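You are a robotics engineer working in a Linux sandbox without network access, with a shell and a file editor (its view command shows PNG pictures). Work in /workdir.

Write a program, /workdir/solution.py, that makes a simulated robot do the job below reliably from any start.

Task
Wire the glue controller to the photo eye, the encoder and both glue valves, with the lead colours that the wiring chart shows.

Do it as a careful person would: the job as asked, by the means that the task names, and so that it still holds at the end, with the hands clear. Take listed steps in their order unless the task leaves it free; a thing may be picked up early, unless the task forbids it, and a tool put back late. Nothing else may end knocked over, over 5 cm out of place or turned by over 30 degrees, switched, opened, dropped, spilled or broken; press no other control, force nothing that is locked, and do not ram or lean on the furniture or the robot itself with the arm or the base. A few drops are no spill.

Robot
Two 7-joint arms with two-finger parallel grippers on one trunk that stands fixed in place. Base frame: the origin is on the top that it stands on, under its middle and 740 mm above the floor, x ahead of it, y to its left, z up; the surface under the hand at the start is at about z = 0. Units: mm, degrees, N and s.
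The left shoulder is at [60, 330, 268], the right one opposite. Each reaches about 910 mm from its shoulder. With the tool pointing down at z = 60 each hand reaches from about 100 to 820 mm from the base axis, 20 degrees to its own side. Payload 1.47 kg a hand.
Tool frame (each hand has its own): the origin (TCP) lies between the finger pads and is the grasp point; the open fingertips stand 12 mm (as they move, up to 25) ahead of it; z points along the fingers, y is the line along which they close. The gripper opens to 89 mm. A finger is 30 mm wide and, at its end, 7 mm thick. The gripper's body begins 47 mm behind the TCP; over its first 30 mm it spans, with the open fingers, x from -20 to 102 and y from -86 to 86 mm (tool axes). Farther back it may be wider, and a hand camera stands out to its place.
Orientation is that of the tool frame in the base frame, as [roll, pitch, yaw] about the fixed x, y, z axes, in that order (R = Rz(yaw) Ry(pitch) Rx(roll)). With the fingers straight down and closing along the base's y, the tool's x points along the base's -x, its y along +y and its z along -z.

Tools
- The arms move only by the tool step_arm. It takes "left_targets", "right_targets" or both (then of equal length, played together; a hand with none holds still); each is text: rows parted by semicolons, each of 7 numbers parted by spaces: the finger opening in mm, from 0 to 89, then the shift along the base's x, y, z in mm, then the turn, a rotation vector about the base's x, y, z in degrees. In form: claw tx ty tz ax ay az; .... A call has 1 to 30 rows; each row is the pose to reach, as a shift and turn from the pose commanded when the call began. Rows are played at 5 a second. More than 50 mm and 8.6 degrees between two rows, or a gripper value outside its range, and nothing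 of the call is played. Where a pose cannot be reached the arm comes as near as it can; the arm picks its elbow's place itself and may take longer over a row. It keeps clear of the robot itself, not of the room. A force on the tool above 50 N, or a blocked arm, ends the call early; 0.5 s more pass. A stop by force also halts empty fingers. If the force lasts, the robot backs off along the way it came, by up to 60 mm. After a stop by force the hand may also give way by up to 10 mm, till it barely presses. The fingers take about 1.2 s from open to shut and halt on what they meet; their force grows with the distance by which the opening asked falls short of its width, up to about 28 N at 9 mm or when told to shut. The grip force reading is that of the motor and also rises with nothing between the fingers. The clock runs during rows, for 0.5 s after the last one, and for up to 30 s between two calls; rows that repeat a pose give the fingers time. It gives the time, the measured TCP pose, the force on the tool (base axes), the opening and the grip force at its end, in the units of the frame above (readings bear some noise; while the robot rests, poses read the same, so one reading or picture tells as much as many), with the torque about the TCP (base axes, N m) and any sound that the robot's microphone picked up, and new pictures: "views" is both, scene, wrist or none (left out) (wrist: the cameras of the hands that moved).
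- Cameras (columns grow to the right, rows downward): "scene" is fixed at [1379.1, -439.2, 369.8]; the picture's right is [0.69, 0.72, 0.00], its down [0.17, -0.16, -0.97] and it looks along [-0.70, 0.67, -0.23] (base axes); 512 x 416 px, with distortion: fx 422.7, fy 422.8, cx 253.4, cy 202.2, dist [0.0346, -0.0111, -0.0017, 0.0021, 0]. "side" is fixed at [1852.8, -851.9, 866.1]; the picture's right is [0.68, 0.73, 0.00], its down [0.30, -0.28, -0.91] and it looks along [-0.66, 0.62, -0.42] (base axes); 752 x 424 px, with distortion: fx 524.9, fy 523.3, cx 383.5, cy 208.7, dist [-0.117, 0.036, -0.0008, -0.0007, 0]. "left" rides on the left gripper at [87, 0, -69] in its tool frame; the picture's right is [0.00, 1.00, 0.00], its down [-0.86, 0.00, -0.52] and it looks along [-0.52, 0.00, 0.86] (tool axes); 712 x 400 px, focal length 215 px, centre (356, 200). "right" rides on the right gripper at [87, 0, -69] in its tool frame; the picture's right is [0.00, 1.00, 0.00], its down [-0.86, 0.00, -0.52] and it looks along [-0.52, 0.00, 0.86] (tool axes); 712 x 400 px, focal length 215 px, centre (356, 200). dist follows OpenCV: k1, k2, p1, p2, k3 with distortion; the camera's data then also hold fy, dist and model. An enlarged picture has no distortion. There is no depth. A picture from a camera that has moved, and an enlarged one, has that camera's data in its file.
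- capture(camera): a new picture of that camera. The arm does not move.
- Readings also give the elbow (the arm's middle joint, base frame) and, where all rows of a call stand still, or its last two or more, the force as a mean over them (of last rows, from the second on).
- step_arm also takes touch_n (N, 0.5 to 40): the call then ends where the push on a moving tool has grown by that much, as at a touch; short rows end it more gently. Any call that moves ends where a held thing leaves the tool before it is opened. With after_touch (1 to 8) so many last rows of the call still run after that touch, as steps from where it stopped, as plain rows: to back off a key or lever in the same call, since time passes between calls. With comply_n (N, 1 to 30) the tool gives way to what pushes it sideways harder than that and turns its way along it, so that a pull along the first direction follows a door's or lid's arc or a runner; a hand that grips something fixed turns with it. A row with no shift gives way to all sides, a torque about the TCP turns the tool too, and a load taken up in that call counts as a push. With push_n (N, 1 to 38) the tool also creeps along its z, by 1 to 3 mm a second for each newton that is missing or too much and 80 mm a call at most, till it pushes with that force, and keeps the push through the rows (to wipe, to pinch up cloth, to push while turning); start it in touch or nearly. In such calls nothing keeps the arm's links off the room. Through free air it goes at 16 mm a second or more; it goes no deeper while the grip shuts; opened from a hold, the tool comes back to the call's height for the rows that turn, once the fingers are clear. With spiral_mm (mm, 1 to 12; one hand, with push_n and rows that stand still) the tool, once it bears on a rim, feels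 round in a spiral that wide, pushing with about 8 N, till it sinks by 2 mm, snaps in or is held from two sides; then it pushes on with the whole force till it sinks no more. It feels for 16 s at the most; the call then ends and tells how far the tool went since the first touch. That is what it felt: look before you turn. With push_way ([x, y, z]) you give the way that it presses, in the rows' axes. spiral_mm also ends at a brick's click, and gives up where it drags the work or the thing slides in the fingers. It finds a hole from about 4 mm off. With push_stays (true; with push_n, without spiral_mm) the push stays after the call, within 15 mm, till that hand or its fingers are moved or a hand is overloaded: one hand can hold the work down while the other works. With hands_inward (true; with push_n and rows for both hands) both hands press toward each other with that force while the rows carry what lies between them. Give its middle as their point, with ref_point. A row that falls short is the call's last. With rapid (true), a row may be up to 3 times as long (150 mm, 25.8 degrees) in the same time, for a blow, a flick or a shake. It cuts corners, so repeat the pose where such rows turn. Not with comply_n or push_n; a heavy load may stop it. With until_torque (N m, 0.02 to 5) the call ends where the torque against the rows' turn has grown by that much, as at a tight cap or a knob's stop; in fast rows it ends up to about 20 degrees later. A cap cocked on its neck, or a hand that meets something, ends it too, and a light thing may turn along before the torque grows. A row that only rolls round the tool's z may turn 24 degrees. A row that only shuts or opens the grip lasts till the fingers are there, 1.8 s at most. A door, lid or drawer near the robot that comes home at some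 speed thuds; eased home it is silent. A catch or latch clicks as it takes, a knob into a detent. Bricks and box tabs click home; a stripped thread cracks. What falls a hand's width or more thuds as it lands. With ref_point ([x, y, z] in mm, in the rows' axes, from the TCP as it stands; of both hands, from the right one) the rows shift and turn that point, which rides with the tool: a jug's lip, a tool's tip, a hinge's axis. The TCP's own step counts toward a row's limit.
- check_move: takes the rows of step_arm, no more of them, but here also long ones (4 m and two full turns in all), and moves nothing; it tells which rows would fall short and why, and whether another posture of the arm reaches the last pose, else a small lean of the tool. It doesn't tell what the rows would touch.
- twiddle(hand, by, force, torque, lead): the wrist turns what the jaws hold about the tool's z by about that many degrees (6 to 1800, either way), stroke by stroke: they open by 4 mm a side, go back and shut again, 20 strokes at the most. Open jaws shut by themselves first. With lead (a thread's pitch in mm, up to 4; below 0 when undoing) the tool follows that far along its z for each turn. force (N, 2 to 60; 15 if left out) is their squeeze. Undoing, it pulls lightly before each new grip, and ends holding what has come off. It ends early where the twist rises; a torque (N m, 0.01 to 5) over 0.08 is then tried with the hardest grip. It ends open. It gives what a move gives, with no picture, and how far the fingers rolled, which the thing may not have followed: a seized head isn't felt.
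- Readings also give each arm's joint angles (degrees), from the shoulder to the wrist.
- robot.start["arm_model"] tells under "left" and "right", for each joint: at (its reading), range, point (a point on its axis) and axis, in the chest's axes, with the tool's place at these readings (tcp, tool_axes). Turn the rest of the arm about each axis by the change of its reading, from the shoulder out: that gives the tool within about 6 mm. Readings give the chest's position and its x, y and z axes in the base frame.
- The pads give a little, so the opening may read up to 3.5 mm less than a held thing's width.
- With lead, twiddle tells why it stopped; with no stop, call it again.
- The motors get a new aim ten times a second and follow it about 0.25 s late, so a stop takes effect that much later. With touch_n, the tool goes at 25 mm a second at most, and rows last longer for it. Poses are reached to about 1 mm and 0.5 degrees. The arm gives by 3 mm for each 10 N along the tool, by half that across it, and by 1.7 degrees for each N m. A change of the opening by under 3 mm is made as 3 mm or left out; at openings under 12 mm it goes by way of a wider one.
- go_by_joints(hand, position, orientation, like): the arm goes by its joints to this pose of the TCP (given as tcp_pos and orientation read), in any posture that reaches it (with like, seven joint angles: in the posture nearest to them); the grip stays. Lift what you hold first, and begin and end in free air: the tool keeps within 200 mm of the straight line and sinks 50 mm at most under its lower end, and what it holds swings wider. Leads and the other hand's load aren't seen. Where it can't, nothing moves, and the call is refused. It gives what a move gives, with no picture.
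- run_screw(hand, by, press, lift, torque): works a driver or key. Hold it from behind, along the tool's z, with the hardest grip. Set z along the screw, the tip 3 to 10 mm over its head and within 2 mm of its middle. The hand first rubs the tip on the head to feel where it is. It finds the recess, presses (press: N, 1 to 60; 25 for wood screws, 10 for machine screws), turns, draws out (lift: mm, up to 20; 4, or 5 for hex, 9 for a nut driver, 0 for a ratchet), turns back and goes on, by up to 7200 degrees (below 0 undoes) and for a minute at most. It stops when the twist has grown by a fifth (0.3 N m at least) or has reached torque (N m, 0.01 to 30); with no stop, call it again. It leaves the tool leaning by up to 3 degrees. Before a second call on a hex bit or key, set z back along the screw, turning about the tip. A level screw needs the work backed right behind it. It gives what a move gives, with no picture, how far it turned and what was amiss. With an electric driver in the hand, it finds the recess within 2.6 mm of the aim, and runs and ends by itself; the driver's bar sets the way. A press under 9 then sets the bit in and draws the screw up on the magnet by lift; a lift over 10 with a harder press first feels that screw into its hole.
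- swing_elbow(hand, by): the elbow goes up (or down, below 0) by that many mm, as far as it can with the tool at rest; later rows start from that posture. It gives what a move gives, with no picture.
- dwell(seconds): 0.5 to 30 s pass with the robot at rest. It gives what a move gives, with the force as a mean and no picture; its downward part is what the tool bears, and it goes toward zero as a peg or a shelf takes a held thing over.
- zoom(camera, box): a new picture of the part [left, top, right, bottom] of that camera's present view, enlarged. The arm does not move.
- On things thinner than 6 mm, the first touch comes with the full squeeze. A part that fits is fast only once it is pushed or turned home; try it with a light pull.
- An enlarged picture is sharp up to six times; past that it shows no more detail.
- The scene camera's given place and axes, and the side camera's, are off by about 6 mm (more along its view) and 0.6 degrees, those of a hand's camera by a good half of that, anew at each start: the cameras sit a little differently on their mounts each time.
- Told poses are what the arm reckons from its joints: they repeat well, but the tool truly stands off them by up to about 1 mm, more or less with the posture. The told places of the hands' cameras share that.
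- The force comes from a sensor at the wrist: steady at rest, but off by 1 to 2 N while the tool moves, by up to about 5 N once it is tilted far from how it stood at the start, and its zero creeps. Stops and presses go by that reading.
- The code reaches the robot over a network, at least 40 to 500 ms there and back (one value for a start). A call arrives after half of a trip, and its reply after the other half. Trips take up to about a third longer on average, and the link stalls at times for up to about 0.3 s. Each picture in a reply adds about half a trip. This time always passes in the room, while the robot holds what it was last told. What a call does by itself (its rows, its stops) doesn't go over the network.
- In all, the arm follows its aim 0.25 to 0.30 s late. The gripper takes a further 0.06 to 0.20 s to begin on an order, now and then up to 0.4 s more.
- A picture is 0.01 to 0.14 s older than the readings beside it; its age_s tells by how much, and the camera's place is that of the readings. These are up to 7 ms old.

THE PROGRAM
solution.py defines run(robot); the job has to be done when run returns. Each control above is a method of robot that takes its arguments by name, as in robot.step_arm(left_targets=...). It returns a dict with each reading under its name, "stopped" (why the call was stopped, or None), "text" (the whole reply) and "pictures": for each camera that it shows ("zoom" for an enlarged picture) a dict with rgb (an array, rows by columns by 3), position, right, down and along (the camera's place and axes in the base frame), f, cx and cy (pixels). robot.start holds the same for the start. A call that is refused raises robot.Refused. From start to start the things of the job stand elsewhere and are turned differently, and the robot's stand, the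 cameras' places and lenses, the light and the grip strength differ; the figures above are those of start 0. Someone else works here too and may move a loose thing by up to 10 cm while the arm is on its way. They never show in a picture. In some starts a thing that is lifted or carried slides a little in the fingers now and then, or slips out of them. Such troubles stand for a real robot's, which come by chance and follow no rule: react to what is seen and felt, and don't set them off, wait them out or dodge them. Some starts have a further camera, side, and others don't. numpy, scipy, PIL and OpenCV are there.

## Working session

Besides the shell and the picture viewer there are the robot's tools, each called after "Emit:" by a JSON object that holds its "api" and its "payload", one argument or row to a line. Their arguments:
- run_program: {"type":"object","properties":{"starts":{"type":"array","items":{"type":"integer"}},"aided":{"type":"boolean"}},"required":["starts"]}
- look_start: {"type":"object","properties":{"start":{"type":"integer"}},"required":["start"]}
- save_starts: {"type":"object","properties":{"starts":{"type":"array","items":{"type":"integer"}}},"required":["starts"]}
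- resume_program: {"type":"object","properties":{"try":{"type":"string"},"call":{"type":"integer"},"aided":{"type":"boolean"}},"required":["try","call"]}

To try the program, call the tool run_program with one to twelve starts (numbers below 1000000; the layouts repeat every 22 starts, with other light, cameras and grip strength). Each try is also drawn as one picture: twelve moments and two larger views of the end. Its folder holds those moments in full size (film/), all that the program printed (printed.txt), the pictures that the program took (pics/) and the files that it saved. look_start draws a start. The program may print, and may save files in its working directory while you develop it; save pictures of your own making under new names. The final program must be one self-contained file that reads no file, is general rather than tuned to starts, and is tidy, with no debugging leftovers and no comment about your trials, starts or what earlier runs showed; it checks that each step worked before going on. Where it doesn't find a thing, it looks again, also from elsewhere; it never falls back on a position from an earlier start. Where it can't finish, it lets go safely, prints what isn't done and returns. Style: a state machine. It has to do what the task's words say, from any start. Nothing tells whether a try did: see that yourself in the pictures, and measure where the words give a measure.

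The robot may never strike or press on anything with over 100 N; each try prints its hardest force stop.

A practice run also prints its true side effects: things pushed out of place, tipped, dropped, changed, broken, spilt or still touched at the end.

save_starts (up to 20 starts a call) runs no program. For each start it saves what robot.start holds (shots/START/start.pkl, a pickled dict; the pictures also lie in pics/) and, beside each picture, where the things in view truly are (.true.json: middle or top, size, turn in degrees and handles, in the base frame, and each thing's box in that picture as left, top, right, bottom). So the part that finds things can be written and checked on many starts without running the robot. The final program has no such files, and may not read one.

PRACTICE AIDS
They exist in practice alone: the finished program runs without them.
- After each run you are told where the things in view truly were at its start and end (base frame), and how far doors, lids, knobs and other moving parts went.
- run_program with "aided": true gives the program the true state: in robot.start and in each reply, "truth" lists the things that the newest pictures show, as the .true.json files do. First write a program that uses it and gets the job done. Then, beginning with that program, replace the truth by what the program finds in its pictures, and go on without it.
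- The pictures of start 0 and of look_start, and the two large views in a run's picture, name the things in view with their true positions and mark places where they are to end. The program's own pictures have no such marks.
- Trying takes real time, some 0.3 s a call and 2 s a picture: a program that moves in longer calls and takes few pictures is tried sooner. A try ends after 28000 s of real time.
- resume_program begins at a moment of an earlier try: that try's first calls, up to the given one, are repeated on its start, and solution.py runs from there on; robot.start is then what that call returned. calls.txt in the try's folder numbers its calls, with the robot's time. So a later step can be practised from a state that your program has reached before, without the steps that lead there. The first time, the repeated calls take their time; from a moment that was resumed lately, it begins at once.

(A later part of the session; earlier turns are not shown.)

View /workdir/runs/024_start61/film.png

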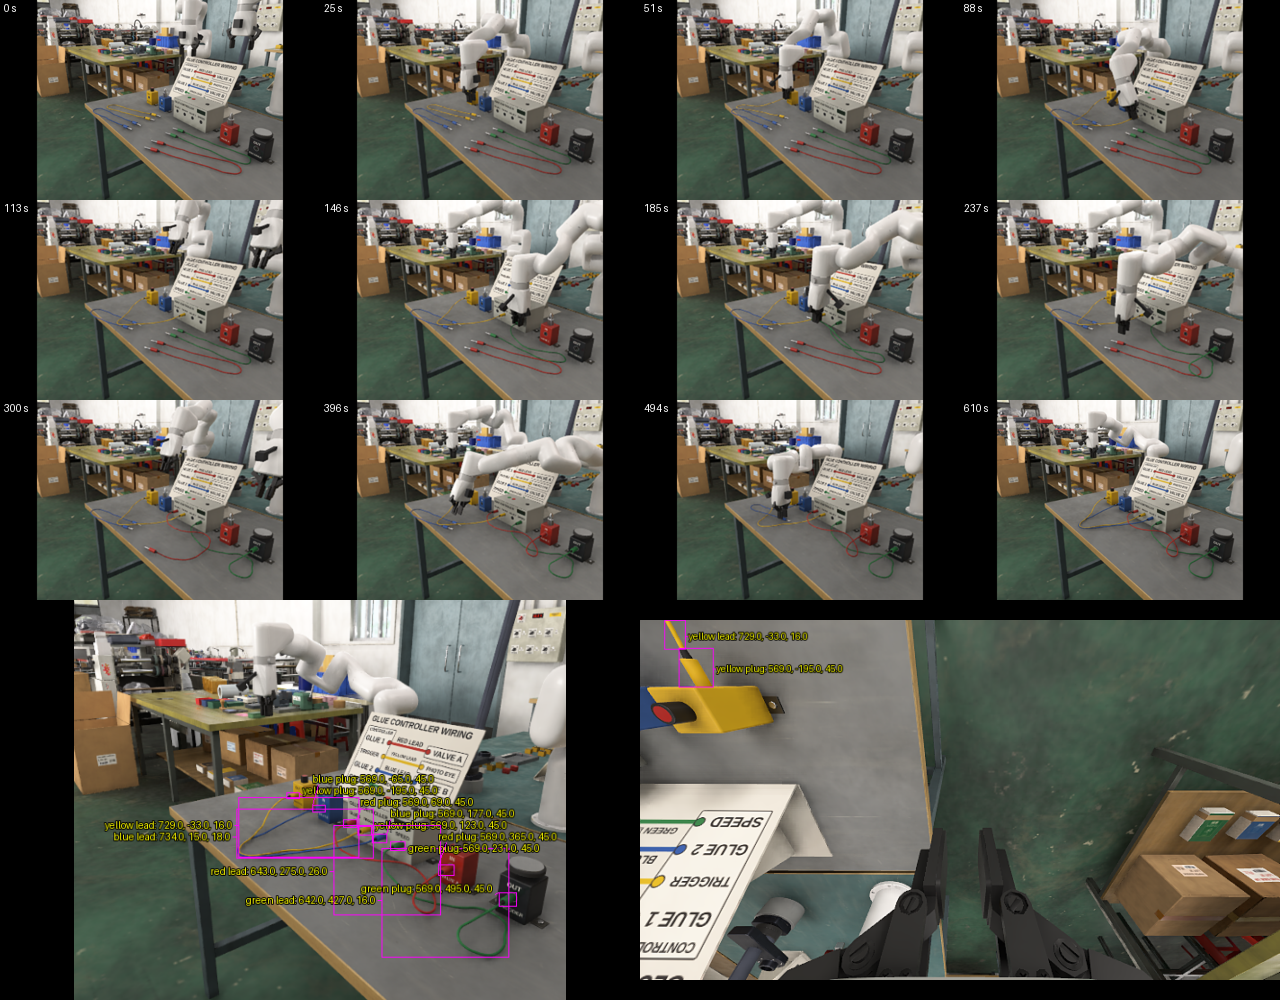

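```bash
cd /workdir; wc -l src/*.py; cat src/a_head.py src/b_see.py
```

```text
  106 src/a_head.py
  309 src/b_see.py
  271 src/c_plan.py
  143 src/d_move.py
  559 src/e_job.py
   37 src/z_dev.py
 1425 total
"""Wire a glue controller to its photo eye, encoder and two glue valves.

The robot reads the lead colours off the wiring chart, finds the sockets and
the leads with its hand cameras, and pushes the eight plugs home one by one.
A plug that cannot be gripped well enough for that is first moved to a better
place.  Units: mm, degrees, N; base frame unless said otherwise.
"""
from collections import Counter, namedtuple
from functools import partial
from itertools import product

import cv2
import numpy as np
from scipy.ndimage import distance_transform_edt, map_coordinates, maximum_filter
from scipy.sparse.csgraph import dijkstra
from scipy.spatial.transform import Rotation

HANDS = ('left', 'right')
UP = np.array([0.0, 0.0, 1.0])

# The chart's rows from the top, which is also the order of the controller's sockets.
ROWS = (('GLUE 1', 'VALVE A'), ('TRIGGER', 'PHOTO EYE'), ('GLUE 2', 'VALVE B'), ('SPEED', 'ENCODER'))
WORK_ORDER = ('PHOTO EYE', 'ENCODER', 'VALVE A', 'VALVE B')
HOUSINGS = {'red': 'VALVE A', 'yellow': 'PHOTO EYE', 'blue': 'VALVE B', 'black': 'ENCODER'}
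# Each colour's hue, the half width of its range, and its strength against the grey of the bench.
HUES = {'red': (2, 19, 0.87), 'yellow': (46, 19, 1.27), 'green': (135, 35, 0.48), 'blue': (221, 30, 0.8)}

SOCKET_Z = 45.0          # height of the sockets; they all face along +x
SOCKET_PITCH = 54.0
BARREL_R, BARREL_HALF = 7.0, 14.0   # a plug is placed by its barrel's middle and its pin's heading
PIN_R, PIN_LENGTH = 3.2, 30.0
BOOT_END = 24.0
CORD_R, CORD_LENGTH = 2.25, 600.0
FINGER_TIP, FINGER_HALF, FINGER_THICK = 25.0, 15.5, 7.0

Plug = namedtuple('Plug', 'colour at heading score')
Chart = namedtuple('Chart', 'top across downward colours')


# ---------------------------------------------------------------- geometry

def unit(v):
    return v / np.linalg.norm(v, axis=-1, keepdims=True)


def level(heading):
    """Level unit vectors with these headings."""
    a = np.radians(heading)
    return np.stack([np.cos(a), np.sin(a), np.zeros_like(a)], -1)


def bearing(v):
    return np.degrees(np.arctan2(v[..., 1], v[..., 0]))


def wrap(angle):
    return (angle + 180) % 360 - 180


def lattice(*axes):
    """All combinations of the values on the axes, one to a row."""
    return np.stack(np.meshgrid(*axes, indexing='ij'), -1).reshape(-1, len(axes)).astype(float)


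def span(half, step):
    return np.arange(-half, half + step / 2, step)


def climb(score, start, stages):
    """Maximise score(candidates) on ever finer lattices; a stage lists (half width, step) by parameter."""
    best = np.asarray(start, float)
    for stage in stages:
        tries = best + lattice(*(span(*axis) for axis in stage))
        scores = score(tries)
        best = tries[scores.argmax()]
    return best, float(scores.max())


def tool_axes(poses):
    """Axes of poses (x, y, z, heading of the tool's x, lean of the fingers toward +x and toward +y)."""
    poses = np.atleast_2d(poses)
    x = level(poses[:, 3])
    upright = np.stack([x, np.cross(-UP, x), np.broadcast_to(-UP, x.shape)], -1)
    lean = np.column_stack([poses[:, 5], -poses[:, 4], np.zeros(len(poses))])
    return Rotation.from_rotvec(lean, degrees=True).as_matrix() @ upright


def as_poses(points, axes):
    """The inverse of tool_axes."""
    z = axes[:, :, 2]
    lean = unit(z[:, :2] + 1e-12) * np.degrees(np.arccos(np.clip(-z[:, 2:], -1, 1)))
    back = Rotation.from_rotvec(np.column_stack([-lean[:, 1], lean[:, 0], np.zeros(len(z))]), degrees=True)
    return np.column_stack([points, bearing(back.apply(axes[:, :, 0])), lean])


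def moved(pose, shift):
    out = np.array(pose, float)
    out[..., :3] += shift
    return out


def backed(poses, distance):
    """The poses drawn back along the fingers."""
    return moved(poses, -distance * tool_axes(poses)[:, :, 2].reshape(np.shape(poses)[:-1] + (3,)))


# ---------------------------------------------------------------- seeing

class View:
    """A hand camera's picture, scaled so that the grey bench reads 1 in every channel."""

    def __init__(self, picture, mount_error, bench_colour):
        self.axes = np.array([picture[k] for k in ('right', 'down', 'along')], float)
        self.eye = np.array(picture['position'], float) + mount_error @ self.axes
        self.f, self.centre = picture['f'], np.array([picture['cx'], picture['cy']]) - 0.5
        self.rgb = (picture['rgb'] / bench_colour).astype(np.float32)
        self.grey = self.rgb.mean(2)
        hue, saturation, self.value = cv2.split(cv2.cvtColor(cv2.GaussianBlur(self.rgb, (0, 0), 0.7),
                                                             cv2.COLOR_RGB2HSV))
        self.chroma = saturation * self.value
        near = {name: np.clip((half - abs(wrap(hue - middle))) / 6 + 0.5, 0, 1)
                for name, (middle, half, _) in HUES.items()}
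        self.tint = {name: near[name] * np.clip(2 * self.chroma / strength - 0.5, 0, 1)
                     * np.clip(saturation / 0.1 - 2, 0, 1) for name, (_, _, strength) in HUES.items()}
        self.hue = {name: near[name] * np.clip(saturation / 0.3 - 0.7, 0, 1) for name in HUES}   # also in shadow

    def pixels(self, points):
        seen = (points - self.eye) @ self.axes.T
        return self.centre + self.f * seen[..., :2] / np.maximum(seen[..., 2:], 1e-3)

    def read(self, image, points, outside=0.0):
        """The image's values where these points appear."""
        uv = self.pixels(points)
        return map_coordinates(image, [uv[..., 1], uv[..., 0]], order=1, cval=outside)

    def shows(self, points):
        uv = self.pixels(points)
        return ((uv >= 0) & (uv <= np.array(self.grey.shape[::-1]) - 1)).all(-1)


def bench_colour(picture):
    """The colour of the bench in a picture that mostly shows it."""
    return np.median(picture['rgb'][30:200].reshape(-1, 3), axis=0)


def mount_error(view, tcp, axes, opening):
    """How far the camera sits off its told place (its own axes), from the fingertips' outline, and the contrast."""
    outer = opening / 2 + FINGER_THICK + 0.6
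    end = [(outer - t, FINGER_TIP, 0, 1) for t in np.linspace(0.9, 4.4, 8)]
    side = [(outer, FINGER_TIP - t, 0.5, 0) for t in np.linspace(1, 10, 10)]
    y, z, out_y, out_z = np.array(end + side).T

    def outline(way):
        half = np.column_stack([np.full(len(y), FINGER_HALF), y + way * out_y, z + way * out_z])
        return tcp + np.vstack([half, half * [1, -1, 1]]) @ axes.T

    def contrast(errors, gap):
        shift = (errors @ view.axes)[:, None]
        outside, inside = (np.minimum(view.read(view.value, outline(way) - shift), 0.9) for way in (gap, -gap))
        return (outside - inside).mean(1)

    rough, _ = climb(lambda e: contrast(e, 0.9), np.zeros(3), [((12, 0.6), (12, 0.6), (18, 1.5))])
    return climb(lambda e: contrast(e, 0.3), rough, [((0.8, 0.1), (0.8, 0.1), (4, 0.25))])


def read_chart(views):
    """Fit the chart, standing or lying on its back, to its four coloured bars and read their colours."""
    bars = lattice(89 + 44.5 * np.arange(4), span(72, 24))
    blanks = lattice(89 + 44.5 * np.arange(4) + 15, span(45, 45))

    def frame(places, height, slope):
        front = level(places[:, 2])
        downward = front * np.cos(np.radians(slope)) + UP * np.sin(np.radians(slope))
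        return np.column_stack([places[:, :2], np.full(len(places), height)]), np.cross(UP, front), downward

    def spots(places, lie, marks):
        top, across, downward = (v[:, None] for v in frame(places, *lie))
        return top + marks[:, :1] * downward + marks[:, 1:] * across

    def fit(lie, blur, start, stages):
        paper = [np.clip(v.rgb.min(2) - 0.7, 0, 0.4) / 0.4 for v in views]
        ink = [sum(v.tint.values()) * (cv2.blur(p, (31, 31)) > 0.4) for v, p in zip(views, paper)]
        ink = [cv2.GaussianBlur(cv2.dilate(i, np.ones((blur, blur))), (0, 0), 1.5) for i in ink]

        def score(places):
            on, off = spots(places, lie, bars), spots(places, lie, blanks)
            return sum(v.read(i, on).mean(1) + 0.3 * v.read(p, off).mean(1)
                       for v, i, p in zip(views, ink, paper)) / len(views)
        return climb(score, start, stages)

    fits = []
    for lie in ((265, -60), (19, 38)):   # height of the title edge, slope of the page
        place, _ = fit(lie, 9, (250, 50, 0), [((130, 6), (240, 20), (30, 4))])
        place, score = fit(lie, 1, place, [((12, 2), (24, 4), (6, 1))])
        fits.append((score, lie, place))
    _, lie, place = max(fits, key=lambda f: f[0])
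    on = spots(place[None], lie, bars)[0]
    shares = np.array([np.max([v.read(cv2.dilate(v.tint[name], np.ones((5, 5))), on).reshape(4, -1).mean(1)
                               for v in views], axis=0) for name in HUES])
    colours = [list(HUES)[i] for i in shares.argmax(0)]
    if shares.max(0).min() < 0.4 or len(set(colours)) < 4:
        return None
    return Chart(*(v[0] for v in frame(place[None], *lie)), colours)


def socket_match(view, places):
    """How well a socket's rings match the picture at these (x, y) places, from -1 to 1."""
    radius, angle = lattice(np.arange(1.2, 9, 0.93), np.arange(0, 360, 24)).T
    disc = radius[:, None] * np.roll(level(angle + 40 * radius), 1, axis=1)
    rings = np.interp(radius, [0, 2.4, 3.6, 5, 7, 8.6], [0, 0, 0.7, 0.1, 0.1, 1])
    rings = unit(rings - rings.mean())
    centres = np.column_stack([places, np.full(len(places), SOCKET_Z)])
    seen = np.sqrt(view.read(view.value, centres[:, None] + disc))
    seen -= seen.mean(1, keepdims=True)
    return seen @ rings / np.sqrt((seen ** 2).sum(1) + 0.15)


def find_socket(view, near, reach):
    """The socket within reach of a place, and its match."""
    place, match = climb(lambda p: socket_match(view, p), near[:2], [((reach, 0.7),) * 2, ((0.8, 0.2),) * 2])
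    return np.append(place, SOCKET_Z), match


def find_sockets(view):
    """All sockets in the picture, as (match, colour of the housing, place)."""
    xs, ys = np.arange(480, 660, 1.0), view.eye[1] + np.arange(-330, 330, 1.0)
    places = lattice(xs, ys, [SOCKET_Z])
    dark = view.read(cv2.blur(view.value, (5, 5)), places, outside=9) < 0.8
    match = np.zeros(len(places))
    match[dark] = np.concatenate([socket_match(view, part[:, :2]) for part in np.array_split(places[dark], 20)])
    match = match.reshape(len(xs), len(ys))
    found = []
    for i, j in np.argwhere((match == maximum_filter(match, 25)) & (match > 0.58)):
        place, score = find_socket(view, (xs[i], ys[j]), 1.4)
        around = place + lattice([0], [-16, -13, 13, 16], span(8, 2))
        shares = {name: view.read(view.tint[name], around).mean() for name in HUES}
        housing = max(shares, key=shares.get)
        if shares[housing] < 0.5:
            housing = 'black' if np.median(view.read(view.value, around)) < 0.55 else 'grey'
        found.append((score, housing, place))
    return found


def name_sockets(found):
    """Name the sockets: four in a row on the grey controller, and one on each device in line with them."""
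    def best(housing, x, y=None):
        return max((f for f in found if f[1] == housing and abs(f[2][0] - x) < 10
                    and (y is None or abs(f[2][1] - y) < 18)), key=lambda f: f[0], default=None)

    rows = [[best('grey', at[0], at[1] + k * SOCKET_PITCH) for k in range(4)] for _, housing, at in found
            if housing == 'grey']
    rows = [row for row in rows if all(row)]
    if not rows:
        return {}
    row = max(rows, key=lambda r: sum(f[0] for f in r))
    x, y, _ = np.mean([f[2] for f in row], axis=0)
    named = {names[0]: np.array([x, y + (k - 1.5) * SOCKET_PITCH, SOCKET_Z]) for k, names in enumerate(ROWS)}
    for housing, name in HOUSINGS.items():
        device = best(housing, x)
        if device:
            named[name] = device[2]
    return named


def fit_plug(view, colour, near):
    """Fit a lying plug to the picture: coloured barrel, black boot and cord behind, bright pin ahead."""
    tint = view.tint[colour]
    plain = np.clip(2 - view.chroma / 0.2, 0, 1)
    dark = np.clip((0.75 - view.value) / 0.3, 0, 1) * plain
    metal = np.clip(abs(view.grey - cv2.blur(view.grey, (31, 31))) / 0.3, 0, 1) * plain
    cord = np.clip(2 * cv2.dilate(tint, np.ones((3, 3))), 0, 1)
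    slant = (np.append(near, BARREL_R) - view.eye) / (view.eye[2] - BARREL_R)
    parts = ((tint, lattice(span(12, 4), [-5.5, -2, 2, 5.5]), 1.0),
             (tint, lattice(span(12, 6), [-9, 9]), -0.6),
             (tint, lattice([-18, 18], [-5.5, 5.5]), -0.3),
             (dark, lattice([-21, -18.5], [-1.5, 1.5]), 0.35),
             (cord, lattice([-29, -33, -37], [-1, 1]), 0.3),
             (metal, lattice(np.arange(22, 43, 4), [-2, 0, 2]), 0.3))

    def score(tries):
        ahead = level(tries[:, 2])
        aside = np.cross(UP, ahead)
        aside *= np.hypot(1, aside @ slant)[:, None]
        at = np.column_stack([tries[:, :2], np.full(len(tries), BARREL_R)])[:, None]
        return sum(weight * view.read(image, at + marks[:, :1] * ahead[:, None] + marks[:, 1:] * aside[:, None]).mean(1)
                   for image, marks, weight in parts)

    (x, y, heading), match = climb(score, (*near, 0), [((9, 1.5), (9, 1.5), (180, 8)), ((2, 0.5), (2, 0.5), (8, 1))])
    at, ahead = np.array([x, y, BARREL_R]), level(heading)
    marks = lattice(span(20, 0.5), [-6, -5, 5, 6])
    weight = view.read(tint, at + marks[:, :1] * ahead + marks[:, 1:] * np.cross(UP, ahead))
    at += ahead * (weight @ marks[:, 0]) / (weight.sum() + 1)
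    return Plug(colour, at, wrap(heading), match)


def find_plugs(view, colour, low, high):
    """The plugs of one colour that lie on the bench between two corners, best match first."""
    xs, ys = np.arange(low[0], high[0], 1.5), np.arange(low[1], high[1], 1.5)
    tint = view.read(view.tint[colour], lattice(xs, ys, [BARREL_R])).reshape(len(xs), len(ys))
    thick, wide = cv2.GaussianBlur(tint, (0, 0), 3), cv2.blur(tint, (31, 31))
    peaks = np.argwhere((thick == maximum_filter(thick, 17)) & (thick > 0.5) & (wide < 0.6))
    plugs = [fit_plug(view, colour, (xs[i], ys[j])) for i, j in peaks[:12]]
    return distinct([plug for plug in plugs if plug.score > 1.05])


def distinct(plugs):
    kept = []
    for plug in sorted(plugs, key=lambda p: -p.score):
        if all(np.linalg.norm(plug.at - other.at) > 13 for other in kept):
            kept.append(plug)
    return kept


def edge_match(view, colour, at, ahead, front):
    """Score for (slide forward, tilt of the pin toward the camera's side) of a plug, from the ends of boot and barrel."""
    aside = unit(np.cross(view.eye - at, ahead))
    above = np.cross(ahead, aside)
    steps, sides = lattice([-5, -3, -1.6, -0.8, -0.3, 0.3, 0.8, 1.6, 3, 5], [-0.8, 0.8]).T
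    # Each edge: its image, its place along and over the axis, and a weight that is above 0 where the colour begins.
    edges = ((view.hue[colour], -BOOT_END, 2.3, -0.5), (view.hue[colour], -BARREL_HALF, 4.2, 1),
             (view.tint[colour], BARREL_HALF, BARREL_R + 0.3, -front))

    def score(tries):
        slide, tilt, total = tries[:, :1], np.radians(tries[:, 1:]), 0
        for image, along, height, weight in edges:
            forward = slide + (along + steps) * np.cos(tilt) - height * np.sin(tilt)
            upward = (along + steps) * np.sin(tilt) + height * np.cos(tilt)
            points = at + forward[..., None] * ahead + upward[..., None] * above + sides[:, None] * aside
            total += weight * view.read(image, points) @ np.sign(steps)
        return 2 * total / ((1.5 + front) * len(steps))
    return score


def shift_in_hand(view, colour, at, ahead):
    """How far a held plug has slid forward and tilted its pin up, or None if it is not seen."""
    shift, match = climb(edge_match(view, colour, at, ahead, 1.5), (0, 0),
                         [((14, 0.7), (30, 1.5)), ((1, 0.1), (2, 0.25))])
    return shift if match > 0.55 else None


def standing_out(view, colour, socket):
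    """How far the plug in a socket stands out from its seat, or None if it is not seen."""
    (slide, _), match = climb(edge_match(view, colour, seat_of(socket), level(180.0), 0), (-12, 0),
                              [((22, 0.4), (0, 1))])
    return -slide if match > 0.55 else None


def shows_cord(view, colours, points):
    return any((view.read(view.tint[colour], points) > 0.6).sum() > 4 for colour in colours)


def cord_on_pin(view, colour, at, ahead):
    """Whether another lead's cord seems to cross a plug's pin."""
    along = np.arange(BARREL_HALF + 4, BARREL_HALF + PIN_LENGTH + 2, 0.5)[:, None]
    return shows_cord(view, set(HUES) - {colour}, at + along * ahead + PIN_R * UP)


def cord_on_barrel(view, colour, at, ahead):
    """Whether a cord seems to cross a plug's barrel: another colour shows on it, or its own on both sides."""
    top = at + lattice(span(BARREL_HALF, 1.4), [-4.5, 0, 4.5], [BARREL_R - 1]) @ [ahead, np.cross(UP, ahead), UP]
    axis, aside = at + span(27, 0.5)[:, None] * ahead, (BARREL_R + 3.5) * unit(np.cross(view.eye - at, ahead))
    return (shows_cord(view, set(HUES) - {colour}, top)
            or shows_cord(view, [colour], axis + aside) and shows_cord(view, [colour], axis - aside))


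def nearest_reading(views, images, points, outside):
    """For each point, what the nearest view that shows it has there in its image."""
    nearest = np.argmin([np.linalg.norm(points - v.eye, axis=-1) + 1e4 * ~v.shows(points) for v in views], axis=0)
    return np.choose(nearest, [v.read(image, points, outside) for v, image in zip(views, images)])


def cord_spots(views, colour, low, high):
    """Spots (x, y, heading) between two corners where a cord lies straight on the bench."""
    images = [np.clip(3 * v.tint[colour], 0, 1) for v in views]
    ground = lattice(np.arange(low[0], high[0], 2.0), np.arange(low[1], high[1], 2.0), [CORD_R])
    ground = ground[nearest_reading(views, images, ground, 0) > 0.6]
    headings = np.arange(0, 180, 7.5)
    ahead = level(headings)[:, None]

    def along_line(aside):
        marks = span(14, 3.5)[:, None] * ahead + aside * np.cross(UP, ahead)
        return nearest_reading(views, images, ground[:, None, None] + marks, 0).mean(2)

    straight = along_line(0) - along_line(6) - along_line(-6)
    good = straight.max(1) > 0.6
    return np.column_stack([ground[good, :2], headings[straight[good].argmax(1)]])


def along_cord(spots, end):
    """Each spot's distance along the cord from its end (x, y, heading); a hop to another strand counts as far."""
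    x, y, heading = np.vstack([end, spots]).T
    dx, dy, turn = (v[:, None] - v for v in (x, y, np.radians(heading)))
    gaps = np.hypot(dx, dy) + 1e-3
    aside = abs(dx * np.sin(np.radians(heading)) - dy * np.cos(np.radians(heading)))
    astray = np.maximum(0, np.maximum(aside, aside.T) - 3 - 0.35 * gaps) + 10 * np.maximum(0, abs(np.sin(turn)) - 0.6)
    return dijkstra(gaps + 30 * astray + 3 * np.maximum(0, gaps - 60), indices=0)[1:]


def seat_of(socket):
    """Where the barrel's middle is once the plug is home."""
    return socket + [BARREL_HALF - 1.5, 0, 0]


def bench_extent(views, behind):
    """The corners of the bench top from this x on, found from where its plain grey ends."""
    xs, ys = np.arange(600, 1100, 4.0), np.arange(-700, 1000, 4.0)
    places = lattice(xs, ys, [0])
    plain = np.max([v.read(((v.chroma < 0.12) & (abs(v.grey - 1) < 0.35)).astype(np.float32), places)
                    for v in views], axis=0).reshape(len(xs), len(ys))
    plain = cv2.morphologyEx((plain > 0.5).astype(np.uint8), cv2.MORPH_OPEN, np.ones((7, 7)))
    rows, columns = plain.sum(1), plain.sum(0)
    xs, ys = xs[rows > 0.3 * rows.max()], ys[columns > 0.3 * columns.max()]
    return np.array([behind, ys[0]]), np.array([xs[-1], ys[-1]])
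```

```bash
cd /workdir; cat src/c_plan.py src/d_move.py
```

```text
# ---------------------------------------------------------------- reach and clearance

def shoulder_of(start, hand):
    """The middle of a shoulder joint: it lies on the first joint's axis, which stands upright."""
    points = np.array(start['arm_model'][hand]['point'])
    return np.array(start['chest position']) + np.array([*points[0, :2], points[1, 2]]) @ start['chest axes']


def arm_shape(shoulder, tcp, fingers):
    """The arm with its elbow up: the reach it has left, and balls (middles, radii) that cover its links."""
    upper, fore = 297.7, 351.2
    flange = tcp - 247 * fingers
    forearm = unit((flange - shoulder) * [1, 1, 0]) - 0.3 * UP
    for _ in range(5):
        wrist = flange - 76 * unit(forearm - (forearm * fingers).sum(1, keepdims=True) * fingers)
        line = wrist - shoulder
        length = np.linalg.norm(line, axis=1, keepdims=True)
        outward, rise = unit(line * [1, 1, 0]), np.arcsin(line[:, 2:] / length)
        d = np.clip(length, 100, upper + fore)
        first = rise + np.arccos(np.clip((upper ** 2 + d ** 2 - fore ** 2) / (2 * upper * d), -1, 1))
        second = rise - np.arccos(np.clip((fore ** 2 + d ** 2 - upper ** 2) / (2 * fore * d), -1, 1))
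        to_elbow, tube, forearm = (outward * np.cos(a) + UP * np.sin(a)
                                   for a in (first, first + 0.178, second - 0.2225))
    elbow, aside = shoulder + upper * to_elbow, 55 * np.cross(outward, UP)
    balls = ([(shoulder + k * tube, 50) for k in (100, 135, 170, 205)]
             + [((shoulder + 205 * tube + elbow) / 2, 48), (elbow + aside, 48), (elbow, 48), (elbow - aside, 48)]
             + [(wrist - k * forearm, 44) for k in (280, 210, 140, 70)] + [(wrist, 55), (flange, 48)])
    wrist_bend = np.degrees(np.arccos(np.clip((forearm * fingers).sum(1), -1, 1)))
    spare = np.minimum(upper + fore - 6 - length[:, 0], wrist_bend - 12)
    return spare, np.stack([b[0] for b in balls], 1), np.array([b[1] for b in balls])


def hand_outline(opening):
    """Points on fingers, knuckles, body and camera, in the tool's frame."""
    w = opening / 2
    half = np.vstack([lattice([-FINGER_HALF, 0, FINGER_HALF], [w + FINGER_THICK], [FINGER_TIP, 4, -17]),
                      lattice([-8, 8], [w + 14], [15]),
                      *(lattice([-12, 12], [w + y], [z]) for y, z in ((16, -18), (33, -31), (50, -45), (45, -62))),
                      *(lattice(x, [0, 25, 51], [z]) for x, z in (([-20, 24], -46), ([-25, 27], -75), ([-37, 35], -140))),
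                      *(lattice([x], [0, 20], [z]) for x, z in ((-56, -81), (50, -79), (72, -77), (87, -69), (101, -62),
                                                                (112, -80)))])
    return np.vstack([half, half * [1, -1, 1]])


def box_distance(points, boxes):
    """Distance from each point to the nearest box, below zero inside."""
    nearest = np.full(points.shape[:-1], np.inf)
    for low, high in boxes:
        out = np.maximum(low - points, points - high)
        nearest = np.minimum(nearest, np.linalg.norm(np.maximum(out, 0), axis=-1) + np.minimum(out.max(-1), 0))
    return nearest


class Cell:
    """What is known of the workplace."""

    def __init__(self, start):
        self.shoulder = {hand: shoulder_of(start, hand) for hand in HANDS}
        self.chart = None
        self.bench = None
        self.sockets = {}
        self.filled = set()

    @property
    def face(self):
        return np.median([place[0] for place in self.sockets.values()])

    def boxes(self):
        """Boxes round the devices and the plugs in them."""
        boxes = []
        for name, (x, y, _) in self.sockets.items():
            if name in HOUSINGS.values():
                boxes += [((x - 58, y - 28, -50), (x, y + 28, 97)), ((x - 40, y - 12, 0), (x - 14, y + 12, 125))]
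            elif name == ROWS[0][0]:
                boxes.append(((x - 125, y - 30, -50), (x - 1, y + 3 * SOCKET_PITCH + 30, 112)))
                boxes.append(((x - 90, y - 10, 0), (x - 35, y + 3 * SOCKET_PITCH + 10, 122)))
            if name in self.filled:
                boxes.append(((x, y - 7, SOCKET_Z - 7), (x + 40, y + 7, SOCKET_Z + 7)))
        return np.array(boxes).reshape(-1, 2, 3)

    def chart_distance(self, points):
        if self.chart is None:
            return points[..., 2] - 275 + np.maximum(0, abs(points[..., 0] - 290) - 150) * 9
        top, across, downward, _ = self.chart
        d = points - top
        on = np.clip(d @ across, -210, 210)[..., None] * across + np.clip(d @ downward, 0, 297)[..., None] * downward
        return np.linalg.norm(d - on, axis=-1)

    def margin(self, hand, poses, outline=None):
        """By how much each pose is within reach and clear of chart, devices and bench."""
        poses = np.atleast_2d(poses)
        axes, shoulder = tool_axes(poses), self.shoulder[hand]
        spare, balls, radii = arm_shape(shoulder, poses[:, :3], axes[:, :, 2])
        twist = abs(wrap(poses[:, 3] - bearing(balls[:, -1] - shoulder)))
        margin = np.min([spare, 155 - twist, (self.chart_distance(balls) - radii).min(1) - 12], axis=0)
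        worth = margin > -30
        if outline is not None and worth.any():
            boxes = self.boxes()
            points = poses[worth, None, :3] + outline @ axes[worth].transpose(0, 2, 1)
            margin[worth] = np.min([margin[worth], box_distance(points, boxes).min(1) - 3,
                                    (box_distance(balls[worth, -4:], boxes) - radii[-4:]).min(1) - 10,
                                    self.chart_distance(points).min(1) - 25,
                                    points[:, outline[:, 2] < -30, 2].min(1) - 22], axis=0)
        return margin

    def within_reach(self, hand, pose):
        """The pose, or the nearest one to look from that is drawn up and in toward the shoulder."""
        inward = unit((self.shoulder[hand] - pose[:3]) * [1, 1, 0])
        poses = np.array([moved(pose, way * inward + up * UP) for way, up in lattice(range(0, 200, 15), (0, 40, 90))])
        return poses[np.argmax(self.margin(hand, poses, hand_outline(2 * BARREL_R + PLAY)) >= 0)]

    def hides(self, eye, point):
        """Whether a device or a plug in it stands between the eye and the point."""
        return box_distance(np.linspace(point, eye, 60), self.boxes()).min() < 4


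# ---------------------------------------------------------------- ways to grip a plug

# along, rise: the TCP's place along the plug's axis and over it; bite: how far the fingertips pass the axis;
# steady: good enough to set the pin into a socket; firm: good enough to push the plug home, too.
Grip = namedtuple('Grip', 'pitch roll flip width along rise bite steady firm cost')
PLAY = 12.0      # the fingers come down this much wider than what they take
HOVER = 80.0
STAND_OFF, HALF_IN = PIN_LENGTH + 16, 12.0   # how far a plug stands out from its seat


def make_grip(on_pin, flip, pitch, roll, height):
    """A grip with the lowest corner of the closed fingers at this height, or None if it takes too little."""
    width = 2 * (PIN_R if on_pin else BARREL_R)
    p, r = np.radians([abs(pitch), abs(roll)])
    bite = (BARREL_R - height - (width / 2 + FINGER_THICK) * np.sin(r)) / np.cos(r)
    way, slope, edge = 1 if pitch >= 0 else -1, np.tan(p) + 1e-9, 2 * FINGER_HALF * np.cos(p)
    toe, heel = min(edge, bite / slope), bite * slope
    steady = not on_pin and not flip and -10 < pitch < 20 and bite > 3.3
    firm = steady and 3 < pitch < 13 and abs(roll) < 13 and toe > 22
    if firm:
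        corner = BARREL_HALF - 8 - edge
    elif on_pin:
        corner = BARREL_HALF + 3.5 + ((bite + 6) * slope if way > 0 else min(edge, (bite + 6) / slope))
    else:
        corner = -way * (toe - heel) / 2
    ends = np.clip(sorted([corner + way * toe, corner - way * heel]), -BARREL_HALF, BARREL_HALF + PIN_LENGTH)
    if bite < 1.7 or ends[1] - ends[0] < 4:
        return None
    cost = (abs(roll) / 10 + abs(pitch - 4) / 20 + 0.6 * max(0, 4 - bite) + 8 / (ends[1] - ends[0])
            + flip + 1.5 * on_pin)
    return Grip(pitch, roll, flip, width, corner + way * (edge / 2 - FINGER_TIP * np.sin(p)),
                FINGER_TIP * np.cos(p) + FINGER_HALF * np.sin(p) - bite, bite, steady, firm, cost)


def all_grips():
    ways = product((False, True), (False, True), (4, 7, 10, 0, 17, 25, 33, 42, -8, -17, -25, -33, -42),
                   range(-28, 29, 4), (False, True))
    grips = (make_grip(on_pin, flip, pitch, roll, 4.8 if over_cord else -0.2)
             for on_pin, flip, pitch, roll, over_cord in ways)
    return [grip for grip in grips if grip]


def cord_grip(pitch):
    p, bite = np.radians(pitch), CORD_R + 0.7
    return Grip(pitch, 0, False, 2 * CORD_R, np.sign(p) * FINGER_HALF * np.cos(p) - FINGER_TIP * np.sin(p),
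                FINGER_TIP * np.cos(p) + FINGER_HALF * abs(np.sin(p)) - bite, bite, False, False, 0)


GRIPS = all_grips()
BEST_GRIP = min(GRIPS, key=lambda grip: grip.cost)
CORD_GRIPS = [cord_grip(pitch) for pitch in (0, 13, -13, 25, -25)]
BOOT_GRIP = Grip(4, 0, False, 2 * PIN_R, -BARREL_HALF - FINGER_HALF - 5, FINGER_TIP - 8, 8, False, False, 0)


def grip_poses(grips, at, heading):
    """The tool's poses for grips on plugs; one of either serves for all of the other."""
    pitch, roll, flip, _, along, rise = np.array([g[:6] for g in grips], float).T
    heading, roll, pitch, flip = np.broadcast_arrays(heading, roll, pitch, flip)
    rolled = Rotation.from_euler('ZX', np.column_stack([heading, roll]), degrees=True)
    turn = Rotation.from_euler('YZ', np.column_stack([180 - pitch, 180 * flip]), degrees=True)
    offset = np.broadcast_to(np.column_stack([along, np.zeros(len(along)), rise]), (len(roll), 3))
    return as_poses(at + rolled.apply(offset.copy()), (rolled * turn).as_matrix())


def grip_pose(grip, at, heading):
    return grip_poses([grip], at, np.atleast_1d(heading))[0]


def slipped(grip, slide, tilt):
    """The grip after the plug has slid forward and tilted its pin up."""
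    along, rise, _ = Rotation.from_euler('z', -tilt, degrees=True).apply([grip.along - slide, grip.rise, 0])
    return grip._replace(pitch=grip.pitch - tilt, along=along, rise=rise)


def held_outline(grip):
    """The hand's outline with the plug in its fingers."""
    pose = grip_pose(grip, np.zeros(3), 0)
    plug = lattice([-BOOT_END, 0, BARREL_HALF, BARREL_HALF + PIN_LENGTH], [0], [-BARREL_R])
    return np.vstack([hand_outline(grip.width), (plug - pose[:3]) @ tool_axes(pose)[0]])


def axis_distance(points, plug, behind=BOOT_END):
    """Level distance from a plug's axis."""
    d, ahead = (points - plug.at) * [1, 1, 0], level(plug.heading)
    return np.linalg.norm(d - np.clip(d @ ahead, -behind, BARREL_HALF + PIN_LENGTH)[..., None] * ahead, axis=-1)


def clutter(poses, widths, plug, view, others):
    """For each grip, how much of the fingers' way down and shut is taken by cords and other plugs."""
    marks = lattice(span(FINGER_HALF + 1, 5.5), [-1, 1], np.linspace(0, PLAY / 2 + FINGER_THICK + 1, 6))
    y = marks[:, 1] * (widths[:, None] / 2 + marks[:, 2])
    sole = np.stack([np.broadcast_to(marks[:, 0], y.shape), y, np.full(y.shape, FINGER_TIP)], -1)
    points = poses[:, None, :3] + sole @ tool_axes(poses).transpose(0, 2, 1)
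    height, ground = points[..., 2], points * [1, 1, 0] + 3 * UP
    own = axis_distance(ground, plug, behind=BOOT_END + 20) < BARREL_R + 4
    cord = np.max([view.read(tint, ground) * ~(own & (name == plug.colour)) for name, tint in view.tint.items()], axis=0)
    taken = (cord > 0.3) * np.where(height < 4.7, 1, 0.15 * (height < 16))
    for other in others:
        taken += (axis_distance(ground, other) < BARREL_R + 4) * (height < 16) * 2
    return 3 * np.minimum(taken.sum(1), 1) + 0.15 * taken.sum(1)


def usable(cell, hand, poses, opening, slack=0):
    """Which grip poses the hand can take, coming down along its fingers."""
    outline = hand_outline(opening)
    good = np.ones(len(poses), bool)
    for distance in (0, HOVER, HOVER / 2):
        if good.any():
            good[good] = cell.margin(hand, backed(poses[good], distance), outline) >= -slack
    return good


def socket_rolls(cell, hand, socket, grips):
    """For each grip, the least roll about the plug with which the hand brings it into the socket, or NaN."""
    rolls = np.full(len(grips), np.nan)
    for roll in (0, 12, -12, 22, -22, 32, -32):
        poses = grip_poses([grip._replace(roll=roll) for grip in grips], seat_of(cell.sockets[socket]), 180.0)
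        good = np.isnan(rolls) & [grip.steady for grip in grips]
        for shift, outline in (((-4, 0, 0), None), ((STAND_OFF + 2, 0, 0), None), ((STAND_OFF + 2, 0, 40), None),
                               ((HALF_IN, 0, 0), hand_outline(2 * BARREL_R + PLAY))):
            if good.any():
                good[good] = cell.margin(hand, moved(poses[good], shift), outline) >= 3
        rolls[good] = roll
    return rolls


def elbow_room(views, plugs, places):
    """Distance from these places on the bench to the nearest cord, plug or unseen spot."""
    low = places.reshape(-1, 3).min(0)[:2] - 40
    xs, ys = (np.arange(a, b + 40, 2.0) for a, b in zip(low, places.reshape(-1, 3).max(0)))
    ground = lattice(xs, ys, [3])
    taken = nearest_reading(views, [sum(v.tint.values()) for v in views], ground, 1) > 0.15
    for plug in plugs:
        taken |= axis_distance(ground, plug) < BARREL_R
    room = 2 * distance_transform_edt(~taken.reshape(len(xs), len(ys)))
    return map_coordinates(room, np.moveaxis((places[..., :2] - low) / 2, -1, 0), order=1)


def good_places(cell, views, plugs, socket):
    """Free places (x, y, heading) from which a plug can go straight into the socket, with their room."""
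    low, high = cell.bench
    places = lattice(np.arange(cell.face + 85, high[0] - 60, 15), np.arange(low[1] + 80, high[1] - 80, 20),
                     np.arange(-150, 181, 30))
    at = places * [1, 1, 0] + BARREL_R * UP
    body = at[:, None] + np.array([-35, -20, -5, 10, 25, 40])[:, None] * level(places[:, 2])[:, None]
    room = np.minimum(elbow_room(views, plugs, body) + [8, 0, 0, 0, 8, 12], 27).min(1)
    places, at, room = places[room > 14], at[room > 14], room[room > 14]
    good = np.zeros(len(places), bool)
    for hand in HANDS:
        if len(places) and np.isfinite(socket_rolls(cell, hand, socket, [BEST_GRIP])[0]):
            poses = grip_poses([BEST_GRIP], at, places[:, 2])
            good |= (cell.margin(hand, poses) > 8) & (cell.margin(hand, backed(poses, HOVER)) > 8)
    return places[good], room[good]


# ---------------------------------------------------------------- moving

class Trouble(Exception):
    """A step did not work out."""


class Rig:
    """The two arms and their cameras."""

    def __init__(self, robot, cell):
        self.robot, self.cell, self.reading = robot, cell, robot.start
        self.aim = {hand: self.pose(hand) for hand in HANDS}   # the poses last commanded
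        self.opening = {hand: min(89.0, self.width(hand)) for hand in HANDS}
        self.mount_error = {hand: np.zeros(3) for hand in HANDS}
        self.bench_colour = {}
        self.first = {hand: (self.aim[hand], View(robot.start['pictures'][hand], np.zeros(3), 128)) for hand in HANDS}

    def pose(self, hand):
        axes = Rotation.from_euler('xyz', [self.reading[hand + '_orientation']], degrees=True).as_matrix()
        return as_poses([self.reading[hand + '_tcp_pos']], axes)[0]

    def width(self, hand):
        return self.reading[hand + '_grip_width']

    def force(self, hand):
        return np.array(self.reading[hand + '_ft_force'])

    def picture(self, hand, box=None):
        if box is None:
            return self.robot.capture(camera=hand)['pictures'][hand]
        return self.robot.zoom(camera=hand, box=[float(edge) for edge in box])['pictures']['zoom']

    def look(self, hand, box=None):
        return View(self.picture(hand, box), self.mount_error[hand], self.bench_colour[hand])

    def look_at(self, hand, point):
        """An enlarged view round a point, placed by where the hand's first picture would have shown it."""
        (then, view), now, half = self.first[hand], self.pose(hand), np.array([100, 57])
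        middle = view.pixels(then[:3] + tool_axes(then)[0] @ ((point - now[:3]) @ tool_axes(now)[0]))
        middle = np.clip(middle.round(), half, view.grey.shape[::-1] - half)
        return self.look(hand, (*(middle - half), *(middle + half)))

    def rows(self, hand, way, pace):
        """Poses at most pace apart from the present aim along the way, turning within the wrist's range."""
        corners = np.array([self.aim[hand], *way])
        arm = bearing(corners[:, :3] - self.cell.shoulder[hand])
        corners[:, 3] = arm + wrap(corners[:, 3] - arm)
        rows = []
        for a, b in zip(corners, corners[1:]):
            turn = abs(b[3] - a[3]) + np.linalg.norm(b[4:] - a[4:])
            rows += list(np.linspace(a, b, 2 + int(max(np.linalg.norm(b[:3] - a[:3]) / pace, turn / 8)))[1:])
        return rows

    def play(self, rows, **options):
        """Play each hand's rows together; returns why they were stopped, or None."""
        count = max(map(len, rows.values()))
        rows = {hand: np.array(list(own) + [own[-1]] * (count - len(own))) for hand, own in rows.items()}
        for first in range(0, count, 30):
            targets = {}
            for hand, own in rows.items():
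                part, aim = own[first:first + 30], self.aim[hand]
                turns = Rotation.from_matrix(tool_axes(part) @ tool_axes(aim)[0].T).as_rotvec(degrees=True)
                targets[hand + '_targets'] = '; '.join(
                    ' '.join(f'{value:.2f}' for value in (self.opening[hand], *shift, *turn))
                    for shift, turn in zip(part[:, :3] - aim[:3], turns))
            self.reading = self.robot.step_arm(**targets, **options)
            stopped = self.reading['stopped']
            for hand, own in rows.items():
                self.aim[hand] = self.pose(hand) if stopped or 'push_n' in options else own[first:first + 30][-1]
            if stopped:
                return stopped
        return None

    def miss(self, hand, pose):
        """How far the hand is from a pose; a degree counts as a millimetre."""
        off = self.pose(hand) - pose
        off[3] = wrap(off[3])
        return np.linalg.norm(off)

    def go(self, ways, pace=45, **options):
        """Move through free air along each hand's way, and make sure that the hands arrive."""
        for _ in range(3):
            stopped = self.play({hand: self.rows(hand, way, pace) for hand, way in ways.items()}, **options)
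            if stopped:
                raise Trouble(f'a move was stopped: {stopped}')
            ways = {hand: way[-1:] for hand, way in ways.items() if self.miss(hand, way[-1]) > 2}
            if not ways:
                return
            self.aim.update({hand: self.pose(hand) for hand in ways})
        if max(self.miss(hand, way[-1]) for hand, way in ways.items()) > 5:
            raise Trouble('a pose is out of reach')

    def route(self, hand, goal, outline):
        """A way to the goal that keeps clear of chart and devices: straight, else over points higher or nearer."""
        start, shoulder = self.aim[hand], self.cell.shoulder[hand]

        def aside(pose, shift, inward):
            return moved(pose, shift + inward * unit((shoulder - pose[:3]) * [1, 1, 0]))

        ways = [[goal]]
        for shift, inward in product(((0, 0, 0), (35, 0, 0), (0, 0, 60), (0, 0, 130)), (0, 40, 90)):
            first, last = aside(start, np.array(shift), inward), aside(goal, np.array(shift), inward)
            ways += [[first, goal], [last, goal], [first, last, goal]]
        worst = []
        for way in ways:
            worst.append(self.cell.margin(hand, self.rows(hand, way, 15), outline).min())
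            if worst[-1] > -2:
                return way
        if max(worst) < min(-2, self.cell.margin(hand, start, outline)[0]) - 5:
            raise Trouble('there is no clear way')
        return ways[int(np.argmax(worst))]

    def travel(self, goals):
        """Take empty hands to their goals."""
        self.go({hand: self.route(hand, goal, hand_outline(max(self.opening[hand], self.width(hand))))
                 for hand, goal in goals.items()})

    def feel(self, hand, goal, force, pace=5):
        """Go slowly toward the goal; returns whether a touch ended the move."""
        return self.play({hand: self.rows(hand, [goal], pace)}, touch_n=force) is not None

    def set_fingers(self, hand, opening):
        self.opening[hand] = opening
        self.play({hand: [self.aim[hand]]})

    def search(self, hand):
        """Feel round for the hole that a pin has missed."""
        self.play({hand: [self.aim[hand]] * 4}, push_n=10, push_way=[-1, 0, 0], spiral_mm=7)

    def push(self, hand, force, rows):
        """Press toward the devices, and a little onto the plug so as not to ride off it; returns whether it snapped."""
        way = 0.08 * tool_axes(self.aim[hand])[0, :, 2] - [1, 0, 0]
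        self.play({hand: [self.aim[hand]] * rows}, push_n=force, push_way=way.tolist(), comply_n=1)
        return 'snap' in self.reading['text']

    def ease(self, hand):
        """A push leaves the arm aiming far past the hand; a stop at a touch sets its aim back and takes the load off."""
        for _ in range(2):
            if self.force(hand)[0] < 6 or self.feel(hand, moved(self.aim[hand], (-6, 0, 0)), 1, pace=1.5):
                break
        self.aim[hand] = self.pose(hand)
```

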